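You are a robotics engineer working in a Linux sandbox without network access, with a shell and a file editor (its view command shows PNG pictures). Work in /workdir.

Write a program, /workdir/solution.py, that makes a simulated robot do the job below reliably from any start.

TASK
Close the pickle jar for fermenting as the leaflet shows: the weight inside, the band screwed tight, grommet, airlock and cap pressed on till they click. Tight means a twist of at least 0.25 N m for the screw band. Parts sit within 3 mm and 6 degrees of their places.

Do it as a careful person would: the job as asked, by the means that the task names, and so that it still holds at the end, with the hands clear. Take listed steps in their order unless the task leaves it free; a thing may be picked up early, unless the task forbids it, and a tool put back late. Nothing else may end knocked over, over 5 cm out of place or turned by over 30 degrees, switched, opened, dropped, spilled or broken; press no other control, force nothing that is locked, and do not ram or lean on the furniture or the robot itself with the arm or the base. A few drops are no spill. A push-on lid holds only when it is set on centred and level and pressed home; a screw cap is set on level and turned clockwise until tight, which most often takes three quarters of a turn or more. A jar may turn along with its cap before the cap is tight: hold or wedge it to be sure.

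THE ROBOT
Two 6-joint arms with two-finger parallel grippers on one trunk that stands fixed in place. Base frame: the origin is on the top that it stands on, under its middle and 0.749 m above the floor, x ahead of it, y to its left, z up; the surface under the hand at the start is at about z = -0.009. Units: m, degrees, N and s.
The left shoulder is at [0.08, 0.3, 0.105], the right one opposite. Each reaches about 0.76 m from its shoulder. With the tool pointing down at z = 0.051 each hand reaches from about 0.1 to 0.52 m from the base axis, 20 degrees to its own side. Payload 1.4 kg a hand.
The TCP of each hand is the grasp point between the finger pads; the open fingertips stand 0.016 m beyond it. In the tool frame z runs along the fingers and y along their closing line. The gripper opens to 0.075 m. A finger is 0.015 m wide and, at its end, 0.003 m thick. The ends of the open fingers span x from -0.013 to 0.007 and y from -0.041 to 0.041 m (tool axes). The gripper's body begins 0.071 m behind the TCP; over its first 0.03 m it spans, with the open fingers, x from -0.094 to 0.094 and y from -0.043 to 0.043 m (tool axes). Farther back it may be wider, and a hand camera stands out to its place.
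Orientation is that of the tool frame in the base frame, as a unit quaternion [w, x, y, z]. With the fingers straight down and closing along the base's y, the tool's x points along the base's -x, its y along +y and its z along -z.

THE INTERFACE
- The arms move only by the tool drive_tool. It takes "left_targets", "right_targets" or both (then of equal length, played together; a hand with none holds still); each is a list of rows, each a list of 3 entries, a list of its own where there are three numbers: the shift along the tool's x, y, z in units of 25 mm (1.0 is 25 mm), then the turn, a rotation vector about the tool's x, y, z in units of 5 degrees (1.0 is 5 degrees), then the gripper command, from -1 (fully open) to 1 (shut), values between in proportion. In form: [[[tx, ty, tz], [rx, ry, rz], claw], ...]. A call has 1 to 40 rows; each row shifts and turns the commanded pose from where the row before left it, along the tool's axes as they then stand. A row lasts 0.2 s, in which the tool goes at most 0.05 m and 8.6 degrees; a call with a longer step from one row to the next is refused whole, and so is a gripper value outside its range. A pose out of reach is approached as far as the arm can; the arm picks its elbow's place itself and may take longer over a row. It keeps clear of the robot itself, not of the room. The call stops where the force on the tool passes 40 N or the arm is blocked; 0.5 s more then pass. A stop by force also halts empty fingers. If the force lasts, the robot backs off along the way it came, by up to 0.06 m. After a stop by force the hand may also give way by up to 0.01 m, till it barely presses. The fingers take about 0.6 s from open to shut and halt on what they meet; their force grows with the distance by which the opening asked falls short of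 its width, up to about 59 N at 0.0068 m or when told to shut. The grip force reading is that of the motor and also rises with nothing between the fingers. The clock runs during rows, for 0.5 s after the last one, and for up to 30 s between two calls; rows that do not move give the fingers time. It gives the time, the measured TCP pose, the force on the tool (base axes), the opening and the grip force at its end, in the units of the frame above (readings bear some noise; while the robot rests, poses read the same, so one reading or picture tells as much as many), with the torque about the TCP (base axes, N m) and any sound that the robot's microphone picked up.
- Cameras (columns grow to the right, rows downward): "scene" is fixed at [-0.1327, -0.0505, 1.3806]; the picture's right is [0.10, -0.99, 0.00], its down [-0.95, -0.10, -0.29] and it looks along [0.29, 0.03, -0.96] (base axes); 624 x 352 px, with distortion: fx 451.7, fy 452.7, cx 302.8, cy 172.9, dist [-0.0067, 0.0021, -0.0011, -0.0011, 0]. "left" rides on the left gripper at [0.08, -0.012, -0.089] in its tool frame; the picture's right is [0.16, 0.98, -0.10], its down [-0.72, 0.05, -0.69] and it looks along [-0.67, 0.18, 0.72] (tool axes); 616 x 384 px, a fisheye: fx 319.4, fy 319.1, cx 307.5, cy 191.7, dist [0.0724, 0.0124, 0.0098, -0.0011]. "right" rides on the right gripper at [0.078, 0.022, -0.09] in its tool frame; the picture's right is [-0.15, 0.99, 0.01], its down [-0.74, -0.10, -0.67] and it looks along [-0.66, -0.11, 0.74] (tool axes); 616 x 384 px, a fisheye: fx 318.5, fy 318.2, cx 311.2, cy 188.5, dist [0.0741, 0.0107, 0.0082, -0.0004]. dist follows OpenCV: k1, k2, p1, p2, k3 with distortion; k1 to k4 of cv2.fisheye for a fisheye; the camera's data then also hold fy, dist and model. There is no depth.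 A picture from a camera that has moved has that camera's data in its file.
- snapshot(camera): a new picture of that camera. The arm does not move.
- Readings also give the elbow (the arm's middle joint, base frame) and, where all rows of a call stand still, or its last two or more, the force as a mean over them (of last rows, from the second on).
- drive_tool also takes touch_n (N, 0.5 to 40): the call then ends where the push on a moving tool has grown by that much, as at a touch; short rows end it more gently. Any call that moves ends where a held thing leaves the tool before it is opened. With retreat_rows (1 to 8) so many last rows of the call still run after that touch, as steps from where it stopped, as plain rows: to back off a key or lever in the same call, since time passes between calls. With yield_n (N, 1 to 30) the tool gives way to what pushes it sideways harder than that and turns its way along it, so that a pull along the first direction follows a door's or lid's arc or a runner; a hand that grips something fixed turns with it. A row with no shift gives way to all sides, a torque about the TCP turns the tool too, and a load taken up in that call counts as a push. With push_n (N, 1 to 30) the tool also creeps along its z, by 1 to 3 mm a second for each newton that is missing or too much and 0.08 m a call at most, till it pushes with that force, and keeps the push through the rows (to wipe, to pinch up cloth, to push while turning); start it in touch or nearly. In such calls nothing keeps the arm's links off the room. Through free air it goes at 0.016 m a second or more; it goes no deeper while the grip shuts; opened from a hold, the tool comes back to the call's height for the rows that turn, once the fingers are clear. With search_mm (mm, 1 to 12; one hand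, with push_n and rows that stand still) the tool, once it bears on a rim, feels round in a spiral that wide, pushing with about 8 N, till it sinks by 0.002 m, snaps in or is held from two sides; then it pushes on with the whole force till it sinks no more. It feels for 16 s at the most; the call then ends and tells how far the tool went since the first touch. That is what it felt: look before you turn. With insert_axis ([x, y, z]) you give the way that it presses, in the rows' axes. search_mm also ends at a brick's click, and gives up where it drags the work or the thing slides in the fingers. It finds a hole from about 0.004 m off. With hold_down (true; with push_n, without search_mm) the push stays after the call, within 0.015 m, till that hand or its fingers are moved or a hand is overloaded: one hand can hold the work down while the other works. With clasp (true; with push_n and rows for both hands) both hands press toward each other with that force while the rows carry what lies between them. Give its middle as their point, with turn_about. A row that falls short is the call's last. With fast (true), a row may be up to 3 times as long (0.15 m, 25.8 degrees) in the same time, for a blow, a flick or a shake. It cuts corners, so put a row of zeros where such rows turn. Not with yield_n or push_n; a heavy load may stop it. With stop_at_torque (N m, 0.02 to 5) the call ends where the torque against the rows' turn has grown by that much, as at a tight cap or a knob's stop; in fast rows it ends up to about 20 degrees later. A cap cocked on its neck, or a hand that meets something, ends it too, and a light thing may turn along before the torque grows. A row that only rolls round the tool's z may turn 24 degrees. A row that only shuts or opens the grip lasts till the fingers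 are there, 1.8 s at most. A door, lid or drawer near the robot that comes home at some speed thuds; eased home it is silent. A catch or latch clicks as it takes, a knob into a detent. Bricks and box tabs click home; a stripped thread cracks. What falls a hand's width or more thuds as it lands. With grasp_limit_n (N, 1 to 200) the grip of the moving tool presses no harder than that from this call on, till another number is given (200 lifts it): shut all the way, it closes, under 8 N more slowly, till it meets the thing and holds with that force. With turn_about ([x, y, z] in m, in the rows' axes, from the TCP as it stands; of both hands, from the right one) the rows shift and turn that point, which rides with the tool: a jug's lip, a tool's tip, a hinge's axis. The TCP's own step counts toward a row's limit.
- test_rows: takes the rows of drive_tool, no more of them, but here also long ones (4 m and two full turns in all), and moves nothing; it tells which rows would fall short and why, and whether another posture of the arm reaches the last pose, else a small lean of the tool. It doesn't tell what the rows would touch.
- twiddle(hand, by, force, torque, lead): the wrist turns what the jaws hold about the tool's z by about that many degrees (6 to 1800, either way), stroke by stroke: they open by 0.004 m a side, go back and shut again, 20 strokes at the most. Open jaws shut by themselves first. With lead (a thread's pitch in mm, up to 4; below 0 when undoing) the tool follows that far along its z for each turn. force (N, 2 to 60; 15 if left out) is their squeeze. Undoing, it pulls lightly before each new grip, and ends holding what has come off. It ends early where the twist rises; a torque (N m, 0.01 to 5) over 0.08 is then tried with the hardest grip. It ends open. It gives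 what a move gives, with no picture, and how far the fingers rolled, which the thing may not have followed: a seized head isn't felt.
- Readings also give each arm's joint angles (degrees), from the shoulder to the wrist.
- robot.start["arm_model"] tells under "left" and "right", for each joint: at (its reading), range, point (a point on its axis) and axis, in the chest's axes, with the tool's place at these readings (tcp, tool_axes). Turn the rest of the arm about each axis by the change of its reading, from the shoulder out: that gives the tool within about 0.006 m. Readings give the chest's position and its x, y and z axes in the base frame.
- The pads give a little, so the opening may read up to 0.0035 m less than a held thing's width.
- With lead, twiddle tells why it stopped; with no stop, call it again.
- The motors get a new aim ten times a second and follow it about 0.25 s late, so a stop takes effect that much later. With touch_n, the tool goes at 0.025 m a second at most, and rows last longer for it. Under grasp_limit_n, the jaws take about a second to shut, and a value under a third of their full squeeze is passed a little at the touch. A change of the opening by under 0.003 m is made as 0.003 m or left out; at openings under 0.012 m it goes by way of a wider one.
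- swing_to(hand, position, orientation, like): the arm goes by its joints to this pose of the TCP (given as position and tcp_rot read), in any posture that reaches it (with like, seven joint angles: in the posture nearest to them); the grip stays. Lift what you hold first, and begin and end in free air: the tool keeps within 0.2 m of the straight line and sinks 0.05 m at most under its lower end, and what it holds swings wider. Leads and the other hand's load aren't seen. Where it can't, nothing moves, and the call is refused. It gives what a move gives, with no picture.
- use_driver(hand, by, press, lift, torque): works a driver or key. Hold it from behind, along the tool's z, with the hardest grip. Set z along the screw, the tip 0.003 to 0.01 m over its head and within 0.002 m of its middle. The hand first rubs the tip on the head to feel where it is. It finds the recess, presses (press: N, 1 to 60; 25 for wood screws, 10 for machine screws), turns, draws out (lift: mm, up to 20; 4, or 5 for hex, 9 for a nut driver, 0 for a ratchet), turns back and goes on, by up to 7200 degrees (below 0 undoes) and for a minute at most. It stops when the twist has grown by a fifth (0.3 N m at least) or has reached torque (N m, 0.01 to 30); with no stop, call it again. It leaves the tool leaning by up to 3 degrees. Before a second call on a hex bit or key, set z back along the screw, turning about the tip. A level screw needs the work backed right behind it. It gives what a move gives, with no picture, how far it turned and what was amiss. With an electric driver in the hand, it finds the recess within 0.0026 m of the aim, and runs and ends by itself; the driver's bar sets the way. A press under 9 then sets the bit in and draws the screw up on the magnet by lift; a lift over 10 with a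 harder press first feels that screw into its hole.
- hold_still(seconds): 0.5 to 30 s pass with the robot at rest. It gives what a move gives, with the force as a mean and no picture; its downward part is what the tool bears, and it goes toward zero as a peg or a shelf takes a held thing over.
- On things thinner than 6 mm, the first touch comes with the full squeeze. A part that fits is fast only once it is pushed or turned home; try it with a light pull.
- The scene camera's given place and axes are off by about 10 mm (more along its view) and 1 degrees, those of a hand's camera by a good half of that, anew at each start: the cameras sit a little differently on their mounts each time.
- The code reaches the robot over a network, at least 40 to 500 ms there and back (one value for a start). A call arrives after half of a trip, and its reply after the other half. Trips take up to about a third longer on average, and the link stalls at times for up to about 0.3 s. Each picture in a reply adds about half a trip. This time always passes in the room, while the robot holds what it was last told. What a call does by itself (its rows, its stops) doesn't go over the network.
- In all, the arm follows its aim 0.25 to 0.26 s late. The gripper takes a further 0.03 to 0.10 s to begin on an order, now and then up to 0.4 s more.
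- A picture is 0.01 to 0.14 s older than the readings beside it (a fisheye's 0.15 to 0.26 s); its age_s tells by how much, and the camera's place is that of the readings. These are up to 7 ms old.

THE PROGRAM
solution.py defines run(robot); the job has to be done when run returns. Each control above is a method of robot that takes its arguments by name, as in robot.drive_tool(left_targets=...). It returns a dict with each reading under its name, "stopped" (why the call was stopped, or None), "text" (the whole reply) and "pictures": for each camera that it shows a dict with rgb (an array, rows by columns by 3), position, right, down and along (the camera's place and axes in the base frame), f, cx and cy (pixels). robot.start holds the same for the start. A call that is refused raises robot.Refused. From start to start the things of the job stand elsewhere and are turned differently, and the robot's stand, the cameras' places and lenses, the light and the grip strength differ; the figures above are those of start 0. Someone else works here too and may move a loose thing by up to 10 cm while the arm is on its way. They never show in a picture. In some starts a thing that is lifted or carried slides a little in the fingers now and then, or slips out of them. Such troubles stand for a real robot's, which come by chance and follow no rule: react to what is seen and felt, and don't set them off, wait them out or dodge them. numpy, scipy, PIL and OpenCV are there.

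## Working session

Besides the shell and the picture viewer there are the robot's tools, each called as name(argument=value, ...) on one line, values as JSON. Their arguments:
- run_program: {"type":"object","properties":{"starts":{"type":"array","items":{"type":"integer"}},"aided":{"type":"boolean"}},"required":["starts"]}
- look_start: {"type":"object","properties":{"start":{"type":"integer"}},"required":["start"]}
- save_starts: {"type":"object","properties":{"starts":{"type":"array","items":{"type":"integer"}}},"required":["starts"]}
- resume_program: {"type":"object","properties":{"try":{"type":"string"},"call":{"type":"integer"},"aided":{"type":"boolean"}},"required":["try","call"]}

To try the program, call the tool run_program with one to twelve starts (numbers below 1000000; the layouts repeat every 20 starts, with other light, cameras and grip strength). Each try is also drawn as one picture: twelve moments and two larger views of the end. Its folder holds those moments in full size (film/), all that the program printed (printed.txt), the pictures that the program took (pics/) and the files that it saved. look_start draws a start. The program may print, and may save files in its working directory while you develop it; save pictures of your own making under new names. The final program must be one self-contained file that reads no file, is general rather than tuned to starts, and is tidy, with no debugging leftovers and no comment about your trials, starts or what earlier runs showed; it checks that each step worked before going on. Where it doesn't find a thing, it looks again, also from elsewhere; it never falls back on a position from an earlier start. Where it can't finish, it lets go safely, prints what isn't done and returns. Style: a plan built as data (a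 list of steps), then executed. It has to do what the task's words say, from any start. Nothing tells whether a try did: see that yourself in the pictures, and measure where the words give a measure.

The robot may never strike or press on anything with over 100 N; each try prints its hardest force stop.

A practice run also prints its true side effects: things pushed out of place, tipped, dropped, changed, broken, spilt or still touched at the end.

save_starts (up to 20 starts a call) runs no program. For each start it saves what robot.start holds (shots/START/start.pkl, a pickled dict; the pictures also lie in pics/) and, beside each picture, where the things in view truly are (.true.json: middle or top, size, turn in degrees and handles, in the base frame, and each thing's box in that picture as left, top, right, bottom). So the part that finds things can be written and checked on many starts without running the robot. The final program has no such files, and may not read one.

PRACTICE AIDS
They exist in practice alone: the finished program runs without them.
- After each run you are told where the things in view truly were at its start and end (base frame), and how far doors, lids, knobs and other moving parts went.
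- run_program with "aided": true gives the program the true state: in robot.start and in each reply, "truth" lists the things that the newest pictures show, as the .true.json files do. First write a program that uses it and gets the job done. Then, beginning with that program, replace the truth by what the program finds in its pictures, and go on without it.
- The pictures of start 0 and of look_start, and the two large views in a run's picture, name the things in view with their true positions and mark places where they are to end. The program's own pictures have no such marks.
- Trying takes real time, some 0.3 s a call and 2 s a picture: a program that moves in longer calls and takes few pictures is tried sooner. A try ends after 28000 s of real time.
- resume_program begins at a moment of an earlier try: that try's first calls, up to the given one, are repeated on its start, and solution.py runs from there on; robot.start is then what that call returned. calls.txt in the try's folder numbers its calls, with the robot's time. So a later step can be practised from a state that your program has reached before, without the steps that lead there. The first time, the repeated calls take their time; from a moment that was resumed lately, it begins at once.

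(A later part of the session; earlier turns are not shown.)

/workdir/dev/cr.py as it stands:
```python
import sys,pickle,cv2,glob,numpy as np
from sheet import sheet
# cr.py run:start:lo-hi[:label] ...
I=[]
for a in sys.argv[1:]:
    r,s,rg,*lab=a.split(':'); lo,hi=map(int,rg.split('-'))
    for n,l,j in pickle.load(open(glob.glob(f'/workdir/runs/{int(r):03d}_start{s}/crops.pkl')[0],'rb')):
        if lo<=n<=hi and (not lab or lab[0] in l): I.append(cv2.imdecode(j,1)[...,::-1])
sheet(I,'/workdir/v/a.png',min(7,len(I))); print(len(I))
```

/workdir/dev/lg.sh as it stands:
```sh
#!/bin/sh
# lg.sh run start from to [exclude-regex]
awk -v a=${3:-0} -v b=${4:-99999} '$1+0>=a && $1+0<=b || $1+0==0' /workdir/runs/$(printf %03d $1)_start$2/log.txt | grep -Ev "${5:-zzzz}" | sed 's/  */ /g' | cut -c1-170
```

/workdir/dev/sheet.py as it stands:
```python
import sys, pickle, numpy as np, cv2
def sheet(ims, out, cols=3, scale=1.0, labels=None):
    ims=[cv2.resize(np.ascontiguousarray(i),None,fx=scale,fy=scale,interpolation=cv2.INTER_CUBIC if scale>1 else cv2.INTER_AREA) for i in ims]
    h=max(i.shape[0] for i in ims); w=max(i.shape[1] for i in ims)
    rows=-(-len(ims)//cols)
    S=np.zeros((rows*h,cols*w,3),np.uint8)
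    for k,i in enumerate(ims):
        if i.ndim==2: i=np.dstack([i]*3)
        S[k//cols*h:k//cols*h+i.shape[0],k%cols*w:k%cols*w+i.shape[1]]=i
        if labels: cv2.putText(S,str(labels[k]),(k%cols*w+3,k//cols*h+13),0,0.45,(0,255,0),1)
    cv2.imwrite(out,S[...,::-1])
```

run_program(starts=[1,19,14,18], aided=true)

```text
start 1: the program ran to its end; ended at 594 s after 293 calls; force stops 0; side effects: none; picture: runs/014_start1/film.png
truly, at the start (base frame, m): pickle jar middle [0.296, 0.099, 0.07], turned 83.0 degrees; glass weight middle [0.449, 0.319, 0.02], turned -75.0 degrees; sealing ring middle [0.273, 0.254, 0.012], turned 104.0 degrees; vented lid middle [0.386, 0.144, 0.013], turned -142.0 degrees; airlock float middle [0.245, -0.146, 0.008], turned 49.0 degrees; screw band middle [0.251, 0.348, 0.018], turned -170.0 degrees; grommet middle [0.183, -0.078, 0.015], turned 115.0 degrees; airlock middle [0.373, 0.004, 0.042], turned -93.0 degrees; airlock cap middle [0.36, -0.094, 0.014], turned 46.0 degrees; pickling board middle [0.328, 0.127, 0.009], turned -93.0 degrees; pickling leaflet middle [0.584, -0.095, 0.126], turned -93.0 degrees
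truly, at the end (base frame, m): pickle jar middle [0.228, 0.004, 0.07], turned 47.0 degrees; glass weight middle [0.229, 0.003, 0.118], turned -148.0 degrees; vented lid middle [0.227, 0.004, 0.134], turned 166.0 degrees; airlock float middle [0.245, -0.146, 0.008], turned 49.0 degrees; screw band middle [0.228, 0.004, 0.131], turned -99.0 degrees; grommet middle [0.183, -0.079, 0.015], turned 115.0 degrees; airlock middle [0.373, 0.004, 0.042], turned -93.0 degrees; airlock cap middle [0.36, -0.094, 0.014], turned 46.0 degrees; pickling board middle [0.328, 0.126, 0.009], turned -93.0 degrees; vinegar cruet middle [0.124, -0.688, 0.065], turned -131.0 degrees; cruet stand middle [0.268, -0.736, 0.008], turned -141.0 degrees; pickling leaflet middle [0.584, -0.095, 0.126], turned -93.0 degrees
286 Setback: the arm was stopped on its way.
288 Setback: the arm was stopped on its way.
290 Setback: the arm was stopped on its way.
290 Not done: press the grommet into the lid; press the airlock into the grommet; put the float into the airlock; press the cap on the airlock

start 19: the program ran to its end; ended at 333 s after 152 calls; force stops 0; side effects: none; picture: runs/014_start19/film.png
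truly, at the start (base frame, m): pickle jar middle [0.193, -0.049, 0.077], turned 5.0 degrees; glass weight middle [0.463, 0.271, 0.026], turned 99.0 degrees; sealing ring middle [0.373, 0.367, 0.004], turned 166.0 degrees; vented lid middle [0.248, 0.291, 0.019], turned 44.0 degrees; airlock float middle [0.18, 0.069, 0.03], turned -148.0 degrees; screw band middle [0.388, 0.037, 0.025], turned -134.0 degrees; grommet middle [0.375, 0.251, 0.022], turned 138.0 degrees; airlock middle [0.334, -0.029, 0.048], turned -103.0 degrees; airlock cap middle [0.274, -0.167, 0.006], turned 168.0 degrees; pickling leaflet middle [0.528, -0.141, 0.132], turned -102.0 degrees; pickling board middle [0.313, 0.1, 0.016], turned -103.0 degrees
truly, at the end (base frame, m): pickle jar middle [0.193, -0.049, 0.077], turned 5.0 degrees; glass weight middle [0.193, -0.047, 0.124], turned 38.0 degrees; sealing ring middle [0.193, -0.049, 0.138], turned 61.0 degrees; vented lid middle [0.248, 0.291, 0.019], turned 44.0 degrees; airlock float middle [0.18, 0.069, 0.03], turned -148.0 degrees; screw band middle [0.388, 0.037, 0.025], turned -134.0 degrees; grommet middle [0.375, 0.251, 0.022], turned 138.0 degrees; airlock middle [0.334, -0.029, 0.048], turned -103.0 degrees; airlock cap middle [0.274, -0.167, 0.006], turned 168.0 degrees; cruet stand middle [0.11, -0.71, 0.015], turned -103.0 degrees; vinegar cruet middle [0.0, -0.683, 0.072], turned -137.0 degrees; cruet leaflet middle [0.358, -0.805, 0.132], turned -103.0 degrees
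97 Setback: the vented lid is not where it was.
124 Setback: the vented lid is not where it was.
151 Setback: the vented lid is not where it was.
151 Not done: lay the lid on the ring; screw the band tight; press the grommet into the lid; press the airlock into the grommet; put the float into the airlock; press the cap on the airlock

start 14: the program ran to its end; ended at 648 s after 409 calls; force stops 0; side effects: pickle grommet is still touched; picture: runs/014_start14/film.png
truly, at the start (base frame, m): pickle jar middle [0.28, 0.072, 0.069], turned 22.0 degrees; glass weight middle [0.278, -0.092, 0.019], turned -42.0 degrees; sealing ring middle [0.432, 0.167, 0.011], turned 12.0 degrees; vented lid middle [0.414, 0.084, 0.012], turned -59.0 degrees; airlock float middle [0.266, -0.21, 0.022], turned -90.0 degrees; screw band middle [0.199, 0.041, 0.017], turned -172.0 degrees; grommet middle [0.164, -0.115, 0.014], turned 41.0 degrees; airlock middle [0.348, -0.124, 0.041], turned -174.0 degrees; airlock cap middle [0.419, -0.194, 0.013], turned -157.0 degrees; pickling leaflet middle [0.59, -0.221, 0.125], turned -87.0 degrees; pickling board middle [0.302, -0.002, 0.008], turned -92.0 degrees
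truly, at the end (base frame, m): pickle jar middle [0.296, 0.006, 0.069], turned 14.0 degrees; glass weight middle [0.297, 0.006, 0.117], turned -33.0 degrees; vented lid middle [0.296, 0.005, 0.133], turned -97.0 degrees; airlock float middle [0.266, -0.211, 0.022], turned -90.0 degrees; screw band middle [0.296, 0.006, 0.13], turned -34.0 degrees; grommet middle [0.22, -0.447, 0.252], turned -61.0 degrees; airlock middle [0.348, -0.124, 0.041], turned -174.0 degrees; airlock cap middle [0.419, -0.194, 0.013], turned -157.0 degrees; rack upright middle [0.212, 0.76, 0.064], turned -87.0 degrees; rack upright middle [0.276, 0.764, 0.064], turned -87.0 degrees; rack upright middle [0.209, 0.82, 0.064], turned -87.0 degrees; rack upright middle [0.273, 0.824, 0.064], turned -87.0 degrees
345 Setback: the grommet did not click.
378 Setback: the grommet did not click.
406 Setback: the grommet did not click.
407 Not done: press the grommet into the lid; press the airlock into the grommet; put the float into the airlock; press the cap on the airlock

start 18: the program ran to its end; ended at 831 s after 491 calls; force stops 0; side effects: pickle grommet is still touched; picture: runs/014_start18/film.png
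truly, at the start (base frame, m): pickle jar middle [0.446, 0.125, 0.075], turned -87.0 degrees; glass weight middle [0.275, 0.292, 0.024], turned -139.0 degrees; sealing ring middle [0.281, 0.023, 0.017], turned 162.0 degrees; vented lid middle [0.385, 0.015, 0.017], turned 160.0 degrees; airlock float middle [0.439, 0.05, 0.028], turned 122.0 degrees; screw band middle [0.363, 0.288, 0.023], turned 97.0 degrees; grommet middle [0.272, 0.09, 0.02], turned -118.0 degrees; airlock middle [0.384, -0.061, 0.046], turned -93.0 degrees; airlock cap middle [0.356, -0.172, 0.019], turned -7.0 degrees; pickling leaflet middle [0.588, -0.209, 0.131], turned -96.0 degrees; pickling board middle [0.34, 0.061, 0.014], turned -93.0 degrees
truly, at the end (base frame, m): pickle jar middle [0.241, -0.087, 0.075], turned -132.0 degrees; glass weight middle [0.239, -0.087, 0.122], turned 110.0 degrees; vented lid middle [0.24, -0.087, 0.138], turned 138.0 degrees; airlock float middle [0.439, 0.05, 0.028], turned 122.0 degrees; screw band middle [0.241, -0.087, 0.136], turned -154.0 degrees; grommet middle [0.214, 0.459, 0.262], turned -29.0 degrees; airlock middle [0.384, -0.062, 0.046], turned -93.0 degrees; airlock cap middle [0.356, -0.173, 0.019], turned -7.0 degrees; vinegar cruet middle [0.122, -0.735, 0.07], turned -97.0 degrees; cruet stand middle [0.229, -0.809, 0.013], turned -97.0 degrees
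137 Setback: the fingers did not come down beside the sealing ring.
183 Setback: the vented lid is not where it was.
417 Setback: the grommet did not click.
452 Setback: the grommet did not click.
488 Setback: the grommet did not click.
489 Not done: press the grommet into the lid; press the airlock into the grommet; put the float into the airlock; press the cap on the airlock
```

```bash
cd /workdir/dev; ./lg.sh 14 14 170 345 'sight|blend|grip ' | awk '$1<225 || $1>270'
```

```text
 0 survey
 170 l n3 (286 6 153) e(-1.0 0.8 -0.9) F(3 -4 2) Mz0.03 w52.8 me(-0.2 0.8 -0.3) t0.2 T(-1 0 2) t0
 170 LOWERED -1.3 T(-1 0 2) t0
 170 let_go
 171 l n3 (286 6 153) e(-1.1 1.3 -1.3) F(1 -2 1) Mz0.03 w52.8 me(-0.2 0.8 -0.3) t0.2 T(-1 0 2) t0
 172 l n2 (286 6 153) e(-1.1 1.1 -1.2) F(2 -2 1) Mz0.00 w62.4 T(-1 0 1) t0
 173 l n5 (287 6 170) e(0.4 0.6 0.6) F(-3 4 -3) Mz0.01 w62.4 T(-1 0 1) t0
 174 l n5 (283 10 200) e(-0.1 0.2 0.5) F(-3 4 -3) Mz0.03 w62.4 T(-1 0 1) t0
 174 INSPECT vented lid T(-1 0 1) t0
 175 l n4 (265 36 199) e(0.0 0.9 -1.2) F(3 -3 3) Mz-0.01 w74.4 T(-1 0 1) t0
 175 watch left True q(-52 75 -54 -6 -2 7) d0.19
 177 r n3 (185 -135 230) e(0.7 2.4 0.0) F(-1 -1 -3) Mz-0.01 w75.2 T(-1 0 1) t0
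 177 watch right True q(48 122 -92 9 9 -7) d0.31
 178 === screw the band tight t=296.0
 178 present
 178 take
 179 l n9 (172 50 73) e(-2.8 -0.1 -0.4) F(1 -2 1) Mz-0.04 w74.4 T(199 41 17) t0
 180 note screw band True s0.54 (192 39 18) t0.2 T(199 41 17) t0
 181 l n6 (184 42 40) e(-1.0 -0.9 1.2) F(-1 0 1) Mz0.03 w74.4 T(199 41 17) t0
 182 l n3 (184 44 37) e(-1.0 -0.1 0.0) F(0 -3 0) Mz0.04 w74.4 T(199 41 17) t0
 183 l n4 (186 42 30) e(-1.3 -0.1 0.7) F(-1 -0 2) Mz0.02 w74.4 T(199 41 17) t0
 184 l n2 (187 42 30) e(-1.1 -0.5 0.1) F(-1 2 0) Mz0.01 w60.8 T(199 40 17) t0
 185 l n6 (188 42 44) e(0.1 -0.8 -1.3) F(-0 -0 -2) Mz-0.02 w60.8 T(200 40 31) t0
 186 l n4 (187 42 63) e(-0.3 -0.4 -1.7) F(-0 -1 -2) Mz0.00 w60.8 T(200 40 50) t0
 188 l n15 (285 7 186) e(0.7 -0.4 -1.1) F(-2 3 -3) Mz-0.04 w60.8 me(0.8 -0.5 41.8) t0.4 T(1 0 44) t0 y165/14
 190 l n4 (283 10 172) e(-0.5 1.6 -1.9) F(3 -3 2) Mz-0.03 w60.8 me(-0.5 1.7 28.1) t0.2 T(-2 2 30) t1 y165/14
 191 r n3 (184 -135 230) e(0.8 3.0 0.2) F(2 -0 0) Mz0.05 w75.2 T(-2 2 30) t1 y165/14
 191 watch right True q(48 122 -93 9 9 -7) d0.31
 192 l n3 (283 10 166) e(-0.2 1.9 -1.0) F(3 -3 2) Mz-0.01 w60.8 me(-0.2 2.0 22.0) t0.3 T(-2 2 24) t1 y165/14
 193 l n3 (284 7 168) e(0.2 1.0 -0.2) F(-2 4 -3) Mz-0.03 w60.8 me(0.3 -0.6 23.6) t0.1 T(-1 1 26) t0 y165/14
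 194 l n3 (283 8 166) e(0.1 1.2 -1.2) F(2 -2 2) Mz0.00 w60.8 me(-0.1 0.2 22.2) t0.1 T(-1 1 24) t0 y165/14
 195 l n3 (283 8 166) e(-0.2 1.1 -1.5) F(3 -3 2) Mz-0.03 w60.8 me(-0.2 -0.2 22.4) t0.3 T(-1 1 24) t0 y165/14
 197 COMPARE screw band gap(-2.1 2.1 6.8) mid(-2.2 2.1 22.4) t0.3 T(-1 1 24) t0 y165/14
 198 l n3 (286 4 168) e(0.9 -0.1 -0.0) F(-3 4 -3) Mz-0.01 w60.8 me(1.1 -1.3 24.3) t0.4 T(1 -3 27) t0 y165/14
 199 l n3 (285 6 167) e(0.7 0.0 -0.2) F(1 -0 -1) Mz-0.01 w60.8 me(-0.1 -0.1 23.1) t0.1 T(0 -2 25) t1 y165/14
 201 COMPARE screw band gap(0.9 -1.4 5.5) mid(0.9 -1.3 23.3) t0.2 T(0 -2 25) t1 y165/14
 202 l n3 (284 7 166) e(0.5 0.2 -1.0) F(2 -2 1) Mz-0.01 w60.8 me(-0.3 0.0 22.3) t0.3 T(-1 0 24) t1 y165/14
 203 l n3 (284 7 166) e(-0.2 0.3 -1.5) F(3 -2 1) Mz-0.03 w60.8 me(-0.6 0.2 22.4) t0.4 T(-1 0 24) t1 y165/14
 204 l n3 (285 8 166) e(0.2 1.3 -2.3) F(3 -3 2) Mz0.03 w60.8 me(0.2 1.1 22.1) t0.0 T(-1 0 24) t1 y165/14
 205 l n3 (285 7 167) e(0.2 0.9 -1.6) F(-1 2 -2) Mz0.00 w60.8 me(0.1 -0.2 23.5) t0.2 T(-1 -1 25) t0 y165/14
 207 COMPARE screw band gap(-0.5 -0.6 7.1) mid(-0.6 -0.6 23.5) t0.4 T(-1 -1 25) t0 y165/14
 207 lower (5, 0.001)
 208 l n3 (285 7 167) e(0.3 0.5 -0.8) F(-3 3 -2) Mz-0.01 w60.8 me(0.2 -0.6 22.7) t0.2 T(-1 -1 25) t1 y165/14
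 209 l n3 (284 7 164) e(-0.8 0.8 0.5) F(1 -1 2) Mz-0.01 w60.8 me(-1.0 0.1 20.1) t0.1 T(-1 -1 22) t1 y165/14
 210 l n3 (284 8 161) e(0.2 0.1 -0.4) F(-1 1 -1) Mz-0.01 w60.8 me(-1.5 1.4 16.7) t0.3 T(-2 0 19) t1 y165/14
 211 l n3 (285 7 158) e(-0.5 1.0 -1.6) F(-0 0 -0) Mz0.00 w60.8 me(-0.0 -0.2 13.9) t0.2 T(-1 -1 16) t1 y165/14
 212 l n3 (285 7 157) e(-0.6 0.3 -0.4) F(-1 2 -1) Mz0.01 w60.8 me(-0.5 -0.2 13.0) t0.3 T(-1 -1 15) t1 y165/14
 213 l n3 (285 7 156) e(-0.5 1.3 1.0) F(-1 1 1) Mz0.03 w60.8 me(0.3 0.3 12.5) t0.3 T(-1 -1 15) t1 y165/14
 214 l n3 (285 8 153) e(0.1 0.7 -0.7) F(3 -4 2) Mz0.01 w60.8 me(-0.1 0.8 8.6) t0.5 T(-1 0 10) t1 y165/14
 215 l n3 (284 8 150) e(0.1 0.5 -1.4) F(-0 1 -3) Mz-0.02 w60.8 me(-0.8 1.4 5.7) t0.6 T(0 -1 8) t0 y165/14
 215 LOWERED -1.2 T(0 -1 8) t0 y165/14
 216 r n19 (204 -449 265) e(0.9 0.7 -0.2) F(-1 1 -3) Mz0.00 w75.2 T(0 -1 8) t0 y165/14
 216 twist
 217 l n3 (284 9 149) e(1.0 -0.6 1.2) F(-0 0 3) Mz0.00 w60.8 me(-1.0 1.7 5.0) t0.6 T(0 -1 7) t0 y165/14
 218 l n3 (284 9 149) e(0.7 -0.5 3.2) F(2 -2 8) Mz-0.01 w60.8 me(-1.3 1.6 4.7) t0.4 T(0 -1 7) t0 y165/14
 219 l n18 (288 9 148) e(-1.3 0.2 2.4) F(-2 4 4) Mz0.02 w60.8 me(-2.8 1.1 3.6) t0.3 T(0 0 7) t0 y116/14
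 220 l n3 (288 9 149) e(-1.4 1.9 -1.0) F(1 1 1) Mz0.01 w60.8 me(-2.8 0.8 4.6) t0.4 T(0 0 7) t0 y116/14
 221 l n2 (288 9 148) e(-1.5 1.4 -1.8) F(3 -2 2) Mz0.00 w74.8 T(0 0 7) t0 y116/14
 223 l n21 (282 2 152) e(-0.3 0.2 0.2) F(0 1 -0) Mz-0.05 w74.8 T(0 0 7) t0 y116/14
 224 l n3 (283 2 152) e(-0.1 0.3 0.2) F(-1 2 -1) Mz-0.04 w74.8 T(0 0 7) t0 y116/14
 271 l n2 (287 10 140) e(0.4 -0.7 -0.4) F(-0 1 2) Mz-0.02 w74.8 T(0 0 2) t0 y82/14
 273 l n21 (282 3 144) e(1.1 -1.3 -1.1) F(1 0 1) Mz-0.04 w74.8 T(0 0 2) t0 y82/14
 274 l n3 (282 3 144) e(1.0 -1.3 -1.1) F(0 1 -0) Mz-0.02 w74.8 T(0 0 2) t0 y82/14
 275 l n3 (280 2 144) e(0.1 -2.1 -1.6) F(2 -2 1) Mz-0.01 w74.8 T(0 0 2) t0 y82/14
 276 l n3 (280 5 144) e(-0.7 -0.2 -2.0) F(2 -4 2) Mz0.01 w74.8 T(0 0 2) t0 y82/14
 277 l n3 (281 4 146) e(-0.4 -0.2 -1.2) F(-1 2 -2) Mz-0.02 w74.8 T(0 0 2) t0 y82/14
 278 l n2 (281 4 146) e(-0.1 0.3 -0.8) F(-2 3 0) Mz0.01 w60.8 T(0 -1 3) t0 y82/14
 278 twist
 279 l n3 (281 5 145) e(2.8 -2.4 4.7) F(2 -3 14) Mz-0.05 w60.8 T(0 0 2) t0 y82/14
 280 l n3 (281 6 144) e(5.4 -3.6 7.2) F(1 -2 18) Mz0.01 w60.8 T(0 0 2) t0 y82/14
 281 l n3 (281 6 143) e(6.3 -4.5 8.9) F(0 -2 19) Mz-0.04 w60.8 T(0 0 2) t0 y82/14
 282 l n3 (281 6 143) e(6.3 -4.4 10.3) F(0 -2 21) Mz0.01 w60.8 T(0 0 2) t0 y82/15
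 283 l n3 (281 6 142) e(6.2 -4.1 10.9) F(-0 -1 22) Mz-0.03 w60.8 T(0 0 2) t0 y82/15
 284 l n3 (281 6 142) e(6.2 -4.0 11.1) F(-1 0 22) Mz-0.01 w60.8 T(0 0 2) t0 y82/15
 285 l n35 (287 11 140) e(3.3 -6.3 10.3) F(-1 3 22) Mz0.06 w60.8 T(0 0 1) t0 y-15/14
 286 l n4 (288 11 142) e(0.7 -0.7 0.8) F(2 -1 8) Mz-0.05 w60.8 T(0 0 1) t0 y-15/14
 287 l n2 (287 11 140) e(0.0 -0.2 -1.1) F(1 -1 2) Mz-0.02 w74.4 T(0 0 1) t0 y-15/14
 289 l n21 (282 3 145) e(0.9 -0.8 -0.8) F(-3 4 -2) Mz-0.05 w74.4 T(0 0 1) t0 y-15/14
 290 l n3 (282 3 145) e(1.0 -0.8 -0.8) F(-2 3 -2) Mz-0.04 w74.4 T(0 0 1) t0 y-15/14
 291 l n3 (281 3 144) e(1.0 -0.7 -1.0) F(2 -2 2) Mz-0.02 w74.4 T(0 0 1) t0 y-15/14
 292 l n2 (281 4 144) e(0.8 0.4 -1.1) F(0 0 0) Mz0.02 w60.4 T(0 -1 1) t0 y-15/15
 292 twist
 293 l n3 (280 5 143) e(3.8 -2.3 4.5) F(3 -3 12) Mz-0.05 w60.4 T(0 0 1) t0 y-15/15
 294 l n3 (280 6 142) e(6.4 -3.5 7.9) F(1 -3 18) Mz0.03 w60.4 T(0 1 2) t0 y-15/15
 295 l n3 (281 6 141) e(7.9 -4.3 9.1) F(-0 -1 18) Mz-0.02 w60.4 T(0 0 1) t0 y-15/15
 296 l n3 (281 6 140) e(7.3 -3.9 10.2) F(-0 -1 22) Mz-0.02 w60.4 T(0 0 1) t0 y-15/15
 297 ! drive_tool {'stopped': 'stopped in row 9 (left hand): the torque grew by the amount asked; the commanded pose is now the measured one', 'stopped in row 9 (left han
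 297 l n35 (281 6 143) e(0.0 0.0 0.0) F(-3 4 2) Mz-0.02 w60.4 T(0 0 1) t0 y-34/14
 298 l n3 (281 7 143) e(0.0 0.1 0.0) F(-3 3 2) Mz0.05 w60.4 T(0 0 1) t0 y-34/14
 299 l n2 (281 7 141) e(-0.4 0.1 -1.4) F(-1 1 1) Mz0.01 w75.2 T(0 0 1) t0 y-34/14
 301 l n5 (281 7 169) e(0.2 0.2 -2.6) F(-1 1 -1) Mz-0.03 w75.2 T(0 0 1) t0 y-34/14
 301 INSPECT screw band T(0 0 1) t0 y-34/14
 303 l n7 (252 35 197) e(0.4 -0.1 0.3) F(2 -2 1) Mz0.01 w75.2 T(0 0 1) t0 y-34/14
 303 watch left True q(-54 85 -68 6 2 -10) d0.19
 305 r n19 (192 -123 254) e(0.2 1.3 -1.5) F(-1 -0 -2) Mz-0.04 w75.2 T(0 0 1) t0 y-34/14
 305 watch right True q(51 110 -77 -1 6 -6) d0.31
 306 === press the grommet into the lid t=509.8
 306 present
 306 take
 307 r n12 (149 -127 74) e(0.3 0.1 -1.7) F(0 2 1) Mz0.02 w42.4 T(164 -115 14) t0
 308 note grommet True s0.67 (156 -115 13) t0.6 T(164 -115 14) t0
 309 r n6 (153 -120 37) e(0.1 -1.0 -1.0) F(-0 -2 -1) Mz0.02 w42.4 T(164 -115 14) t0
 310 r n5 (154 -117 29) e(-0.1 0.6 -0.3) F(0 -1 2) Mz0.03 w42.4 T(164 -115 14) t0
 311 r n2 (155 -118 28) e(0.9 0.1 -1.4) F(-0 0 0) Mz-0.02 w15.6 T(166 -117 14) t1
 312 r n6 (155 -118 43) e(0.7 -0.6 -2.4) F(-0 1 -2) Mz-0.02 w15.6 T(165 -117 29) t1
 313 r n4 (155 -118 63) e(0.6 -0.4 -1.7) F(0 1 -1) Mz0.00 w15.6 T(165 -118 49) t1
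 315 l n26 (209 448 267) e(1.7 1.3 0.2) F(1 1 2) Mz0.01 w75.2 T(166 -117 49) t1
 316 r n14 (284 -1 189) e(-0.5 -0.3 -0.7) F(-3 -4 -3) Mz0.01 w15.6 me(-0.3 -0.3 30.3) t0.4 T(0 -7 37) t1
 318 r n4 (279 1 176) e(-1.0 -0.8 -2.0) F(4 4 3) Mz-0.01 w15.6 me(-0.9 -1.0 16.1) t0.5 T(-5 -5 24) t2
 319 l n18 (186 153 217) e(-0.3 2.3 0.4) F(0 -1 2) Mz0.04 w75.2 T(-5 -5 24) t2
 319 watch left True q(-44 125 -97 9 -10 11) d0.31
 320 r n3 (280 2 169) e(-0.6 0.1 -1.3) F(2 1 1) Mz-0.01 w20.4 me(-0.4 0.0 9.7) t0.4 T(-4 -4 18) t1
 321 r n3 (280 2 169) e(-0.8 0.1 -2.1) F(-2 -3 -2) Mz0.00 w20.4 me(-0.2 -0.1 9.9) t0.4 T(-4 -4 18) t1
 322 r n3 (281 2 171) e(-0.0 0.5 -1.0) F(-3 -4 -3) Mz-0.04 w20.4 me(0.8 0.4 11.9) t0.3 T(-4 -3 20) t1
 323 r n3 (280 2 171) e(0.0 0.6 -0.7) F(-3 -4 -3) Mz-0.01 w20.4 me(0.2 0.3 11.5) t0.2 T(-5 -3 20) t1
 325 COMPARE grommet gap(-1.0 0.9 4.5) mid(-1.2 0.7 13.0) t1.6 T(-5 -3 20) t1
 326 r n3 (281 3 169) e(-1.0 1.3 -1.0) F(-3 -4 -3) Mz0.03 w20.4 me(-0.8 0.8 11.1) t0.1 T(-5 -3 18) t3
 327 r n3 (282 2 169) e(-1.1 1.0 -1.2) F(-3 -2 -2) Mz0.00 w20.4 me(-0.4 -0.2 10.9) t0.3 T(-4 -3 18) t3
 329 COMPARE grommet gap(-0.7 0.2 3.2) mid(-0.8 0.2 10.7) t0.3 T(-4 -3 18) t3
 329 lower (5, 0.001)
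 330 r n3 (283 1 167) e(-0.5 0.6 -0.7) F(-3 -3 -2) Mz-0.04 w20.4 me(0.3 -0.5 9.1) t0.1 T(-3 -4 16) t3
 331 r n3 (283 1 166) e(-0.3 -0.2 0.3) F(0 1 1) Mz-0.05 w20.4 me(0.3 -1.0 8.1) t0.2 T(-3 -4 15) t3
 332 r n3 (283 1 164) e(-0.8 -0.8 -0.0) F(1 2 1) Mz-0.02 w20.4 me(0.1 -0.3 5.8) t0.3 T(-3 -4 13) t3
 333 r n3 (283 2 162) e(-0.4 -0.8 -0.4) F(1 2 2) Mz0.02 w20.4 me(0.4 -0.1 3.4) t0.3 T(-3 -4 10) t3
 334 r n3 (283 2 158) e(-0.5 -0.1 -1.8) F(3 4 2) Mz0.01 w20.4 me(0.5 0.8 -0.0) t0.1 T(-2 -3 6) t3
 335 r n3 (282 3 157) e(-1.3 -0.1 -0.7) F(3 4 6) Mz0.01 w20.4 me(-0.1 1.0 -0.9) t0.1 T(-2 -3 6) t3
 335 LOWERED -0.9 T(-2 -3 6) t3
 336 r n2 (282 3 157) e(-1.2 0.0 -0.9) F(-1 -2 0) Mz0.04 w20.0 me(-0.0 1.1 -1.1) t0.1 T(-2 -3 6) t3
 336 lower (30, 0.006)
 337 r n3 (282 2 157) e(-0.5 0.7 0.7) F(3 4 9) Mz0.04 w20.0 me(-0.1 0.8 -1.3) t0.3 T(-2 -3 6) t3
 338 r n3 (282 2 157) e(-0.6 0.9 2.6) F(3 3 11) Mz-0.02 w20.0 me(-0.1 0.7 -1.5) t0.6 T(-2 -3 6) t2
 339 r n3 (283 2 157) e(-0.4 0.6 4.4) F(1 1 11) Mz-0.01 w20.0 me(0.6 0.5 -1.7) t0.6 T(-2 -3 6) t2
 340 r n3 (283 2 156) e(-0.3 0.7 5.9) F(2 2 16) Mz0.01 w20.0 me(0.4 0.6 -2.2) t0.9 T(-2 -3 6) t2
 341 r n3 (282 2 155) e(-1.8 -0.7 7.4) F(1 1 19) Mz0.00 w20.0 me(0.1 0.7 -2.7) t1.1 T(-2 -4 6) t2
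 342 r n3 (282 2 155) e(-2.4 -1.3 9.1) F(0 0 21) Mz0.02 w20.0 me(0.0 0.8 -3.0) t1.3 T(-2 -3 6) t2
 343 r n3 (282 2 154) e(-2.8 -1.8 10.3) F(0 -0 23) Mz0.04 w20.0 me(0.0 0.8 -3.8) t1.5 T(-2 -3 6) t1
 344 r n3 (282 2 153) e(-3.5 -3.0 11.2) F(-1 -1 25) Mz0.04 w20.0 me(-0.3 0.3 -4.9) t1.5 T(-2 -3 6) t1
 345 r n3 (282 1 152) e(-4.1 -3.6 12.1) F(-1 -1 27) Mz0.00 w20.0 me(-0.5 0.1 -6.0) t1.6 T(-2 -3 6) t1
 345 LOWERED -6.2 T(-2 -3 6) t1
 345 PRINT Setback: the grommet did not click.
 345 recover
```

```bash
cd /workdir/dev && ./lg.sh 14 1 283 287; grep -m1 "286.*!" ../runs/014_start1/log.txt;  ./lg.sh 14 19 95 125 ' [lr] n'; ./lg.sh 14 18 128 137;  ./lg.sh 14 18 181 190 ' [lr] n'; python cr.py 14:19:95-151:match 14:18:180-190 14:14:180-345
```

```text
 0 survey
 283 sight inspect ['l'] r31 s0.63 d(0.1 -1.5 0.2) ax(-0.0 0.2) sd(0.5 0.7 1.2)
 284 r n21 (186 -135 213) e(2.9 -2.0 -2.0) F(1 1 2) Mz-0.04 w74.9 T(0 0 1) t0 y-99/47
 284 watch right True q(44 120 -96 6 17 -25) d0.28
 285 sight inspect ['r'] r31 s0.51 d(-0.9 3.1 -0.1) ax(-0.4 0.1) sd(0.6 1.4 1.2)
 285 blend (0.6 0.8 0.8) of (1.5 -0.2 -0.1) (0.1 0.2 0.9)
 285 blend (-2.9 -2.0 -0.9) of (-3.8 -0.0 0.0) (-1.6 -6.8 0.0)
 285 === press the grommet into the lid t=576.0
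 285 present
 285 take
 285 grip left cost inf q(-71 58 -70 6 -12 109) pitch 12
 285 grip right cost 3.3 q(59 101 -123 43 1 -0) pitch 22
 286 ! drive_tool {'right hand out of reach, approached as far as the arm can': 'row 8 (row 8: the arm would meet the other arm; short by 0.022 m and 0.0 degrees)'}
 286 r n11 (182 -103 114) e(0.0 0.0 0.0) F(-1 -3 -1) Mz-0.02 w41.9 T(183 -79 15) t0
 286 PRINT Setback: the arm was stopped on its way.
 286 recover
 286 present
 286 take
 286 grip left cost inf q(-71 58 -70 6 -12 109) pitch 12
 286 grip right cost 3.3 q(59 101 -123 43 1 -0) pitch 22
 286    ! drive_tool {'right hand out of reach, approached as far as the arm can': 'row 8 (row 8: the arm would meet the other arm; short by 0.022 m and 0.0 degrees)'}
 0 survey
 95 sight inspect ['r'] r39 s0.63 d(1.2 4.5 -1.0) ax(0.4 -0.1) sd(0.7 1.4 1.2)
 95 blend (-0.3 0.0 -0.2) of (0.1 -0.6 -0.8) (-0.6 -0.3 -0.1)
 95 blend (-3.7 1.6 -0.5) of (-8.0 -1.3 0.0) (1.5 6.4 -0.0)
 95 === lay the lid on the ring t=199.2
 95 present
 95 take
 95 grip left cost 2.5 q(-2 108 -126 29 5 -23) pitch 12
 95 grip right cost inf q(76 24 -16 25 -19 25) pitch 40
 97 note vented lid False s0.00 (250 294 19) t0.3 T(248 291 19) t0
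 97 PRINT Setback: the vented lid is not where it was.
 97 recover
 97 present
 97 find
 100 note vented lid False s0.09 (-119 -447 7) t0.7 T(248 291 19) t0
 111 note vented lid False s0.40 (250 292 20) t0.7 T(248 291 19) t0
 122 note vented lid False s0.40 (250 292 20) t0.7 T(248 291 19) t0
 122 note vented lid True s0.40 (250 292 20) t0.7 T(248 291 19) t0
 122 take
 122 grip left cost 2.5 q(-3 108 -125 28 5 -23) pitch 12
 122 grip right cost 6.4 q(72 24 -14 25 3 -2) pitch 36
 124 note vented lid False s0.00 (250 293 19) t0.3 T(248 291 19) t0
 124 PRINT Setback: the vented lid is not where it was.
 124 recover
 124 present
 124 find
 0 survey
 128 l n4 (213 -54 194) e(-0.9 1.2 1.0) F(3 -4 3) Mz-0.02 w75.0 T(-2 0 -1) t0
 128 watch left True q(-65 68 -49 -3 1 -4) d0.19
 129 sight inspect ['l'] r39 s0.33 d(-0.8 4.1 -3.6) ax(-1.3 -0.1) sd(1.0 1.2 1.5)
 130 r n29 (110 -193 217) e(0.1 -0.1 -0.2) F(-0 -0 1) Mz0.02 w75.0 T(-2 0 -1) t0
 130 watch right True q(84 135 -98 -6 -21 32) d0.31
 131 sight inspect ['r'] r39 s0.15 d(-0.7 5.4 -1.4) ax(-0.6 0.6) sd(2.1 1.7 1.5)
 131 blend (-0.5 0.2 -0.6) of (0.0 -0.5 -1.7) (-1.8 -0.6 0.5)
 131 blend (-4.0 -18.1 -0.2) of (2.2 -23.6 0.0) (-11.0 -10.2 0.0)
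 131 === lay the sealing ring on the rim t=238.4
 131 present
 131 take
 131 grip left cost 5.2 q(-54 78 -99 37 -6 21) pitch 18
 131 grip right cost inf q(55 58 -69 11 -10 113) pitch 10
 132 l n9 (250 37 73) e(-1.7 2.1 -1.0) F(2 -2 -0) Mz0.04 w25.0 T(281 22 17) t0
 133 note sealing ring True s0.70 (282 20 18) t0.8 T(281 22 17) t0
 133 grip left cost 5.1 q(-53 77 -98 37 -7 21) pitch 18
 134 l n6 (257 23 41) e(0.7 0.8 1.6) F(-0 0 2) Mz-0.01 w25.0 T(281 22 17) t0
 135 l n3 (256 23 39) e(0.5 1.5 1.0) F(-0 -0 1) Mz0.02 w25.0 T(281 22 17) t0
 135 lower (4, 0.005)
 136 l n3 (257 21 37) e(-0.1 2.1 1.4) F(-1 2 1) Mz-0.04 w25.0 T(281 22 17) t0
 137 l n3 (256 21 37) e(-1.0 2.7 2.5) F(-2 7 6) Mz-0.05 w24.9 T(281 22 17) t0
 137 LOWERED 7.9 
 137 PRINT Setback: the fingers did not come down beside the sealing ring.
 137 recover
 0 survey
 181 sight inspect ['r'] r39 s0.61 d(-4.1 6.5 -4.0) ax(0.7 0.5) sd(1.3 1.6 1.3)
 181 blend (-0.2 -0.1 -0.4) of (-0.8 0.7 0.1) (-1.2 -1.7 0.6)
 181 blend (-10.0 3.7 0.4) of (-9.5 -3.2 0.0) (-9.2 12.7 0.0)
 181 === lay the lid on the ring t=316.1
 181 present
 181 take
 181 grip left cost 3.8 q(-40 58 -70 27 -4 12) pitch 18
 181 grip right cost inf q(43 47 -51 3 -8 109) pitch 10
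 183 note vented lid False s0.08 (385 14 20) t0.4 T(385 15 17) t0
 183 PRINT Setback: the vented lid is not where it was.
 183 recover
 183 present
 183 find
 186 note vented lid False s0.13 (385 14 20) t0.5 T(385 15 17) t0
47
```

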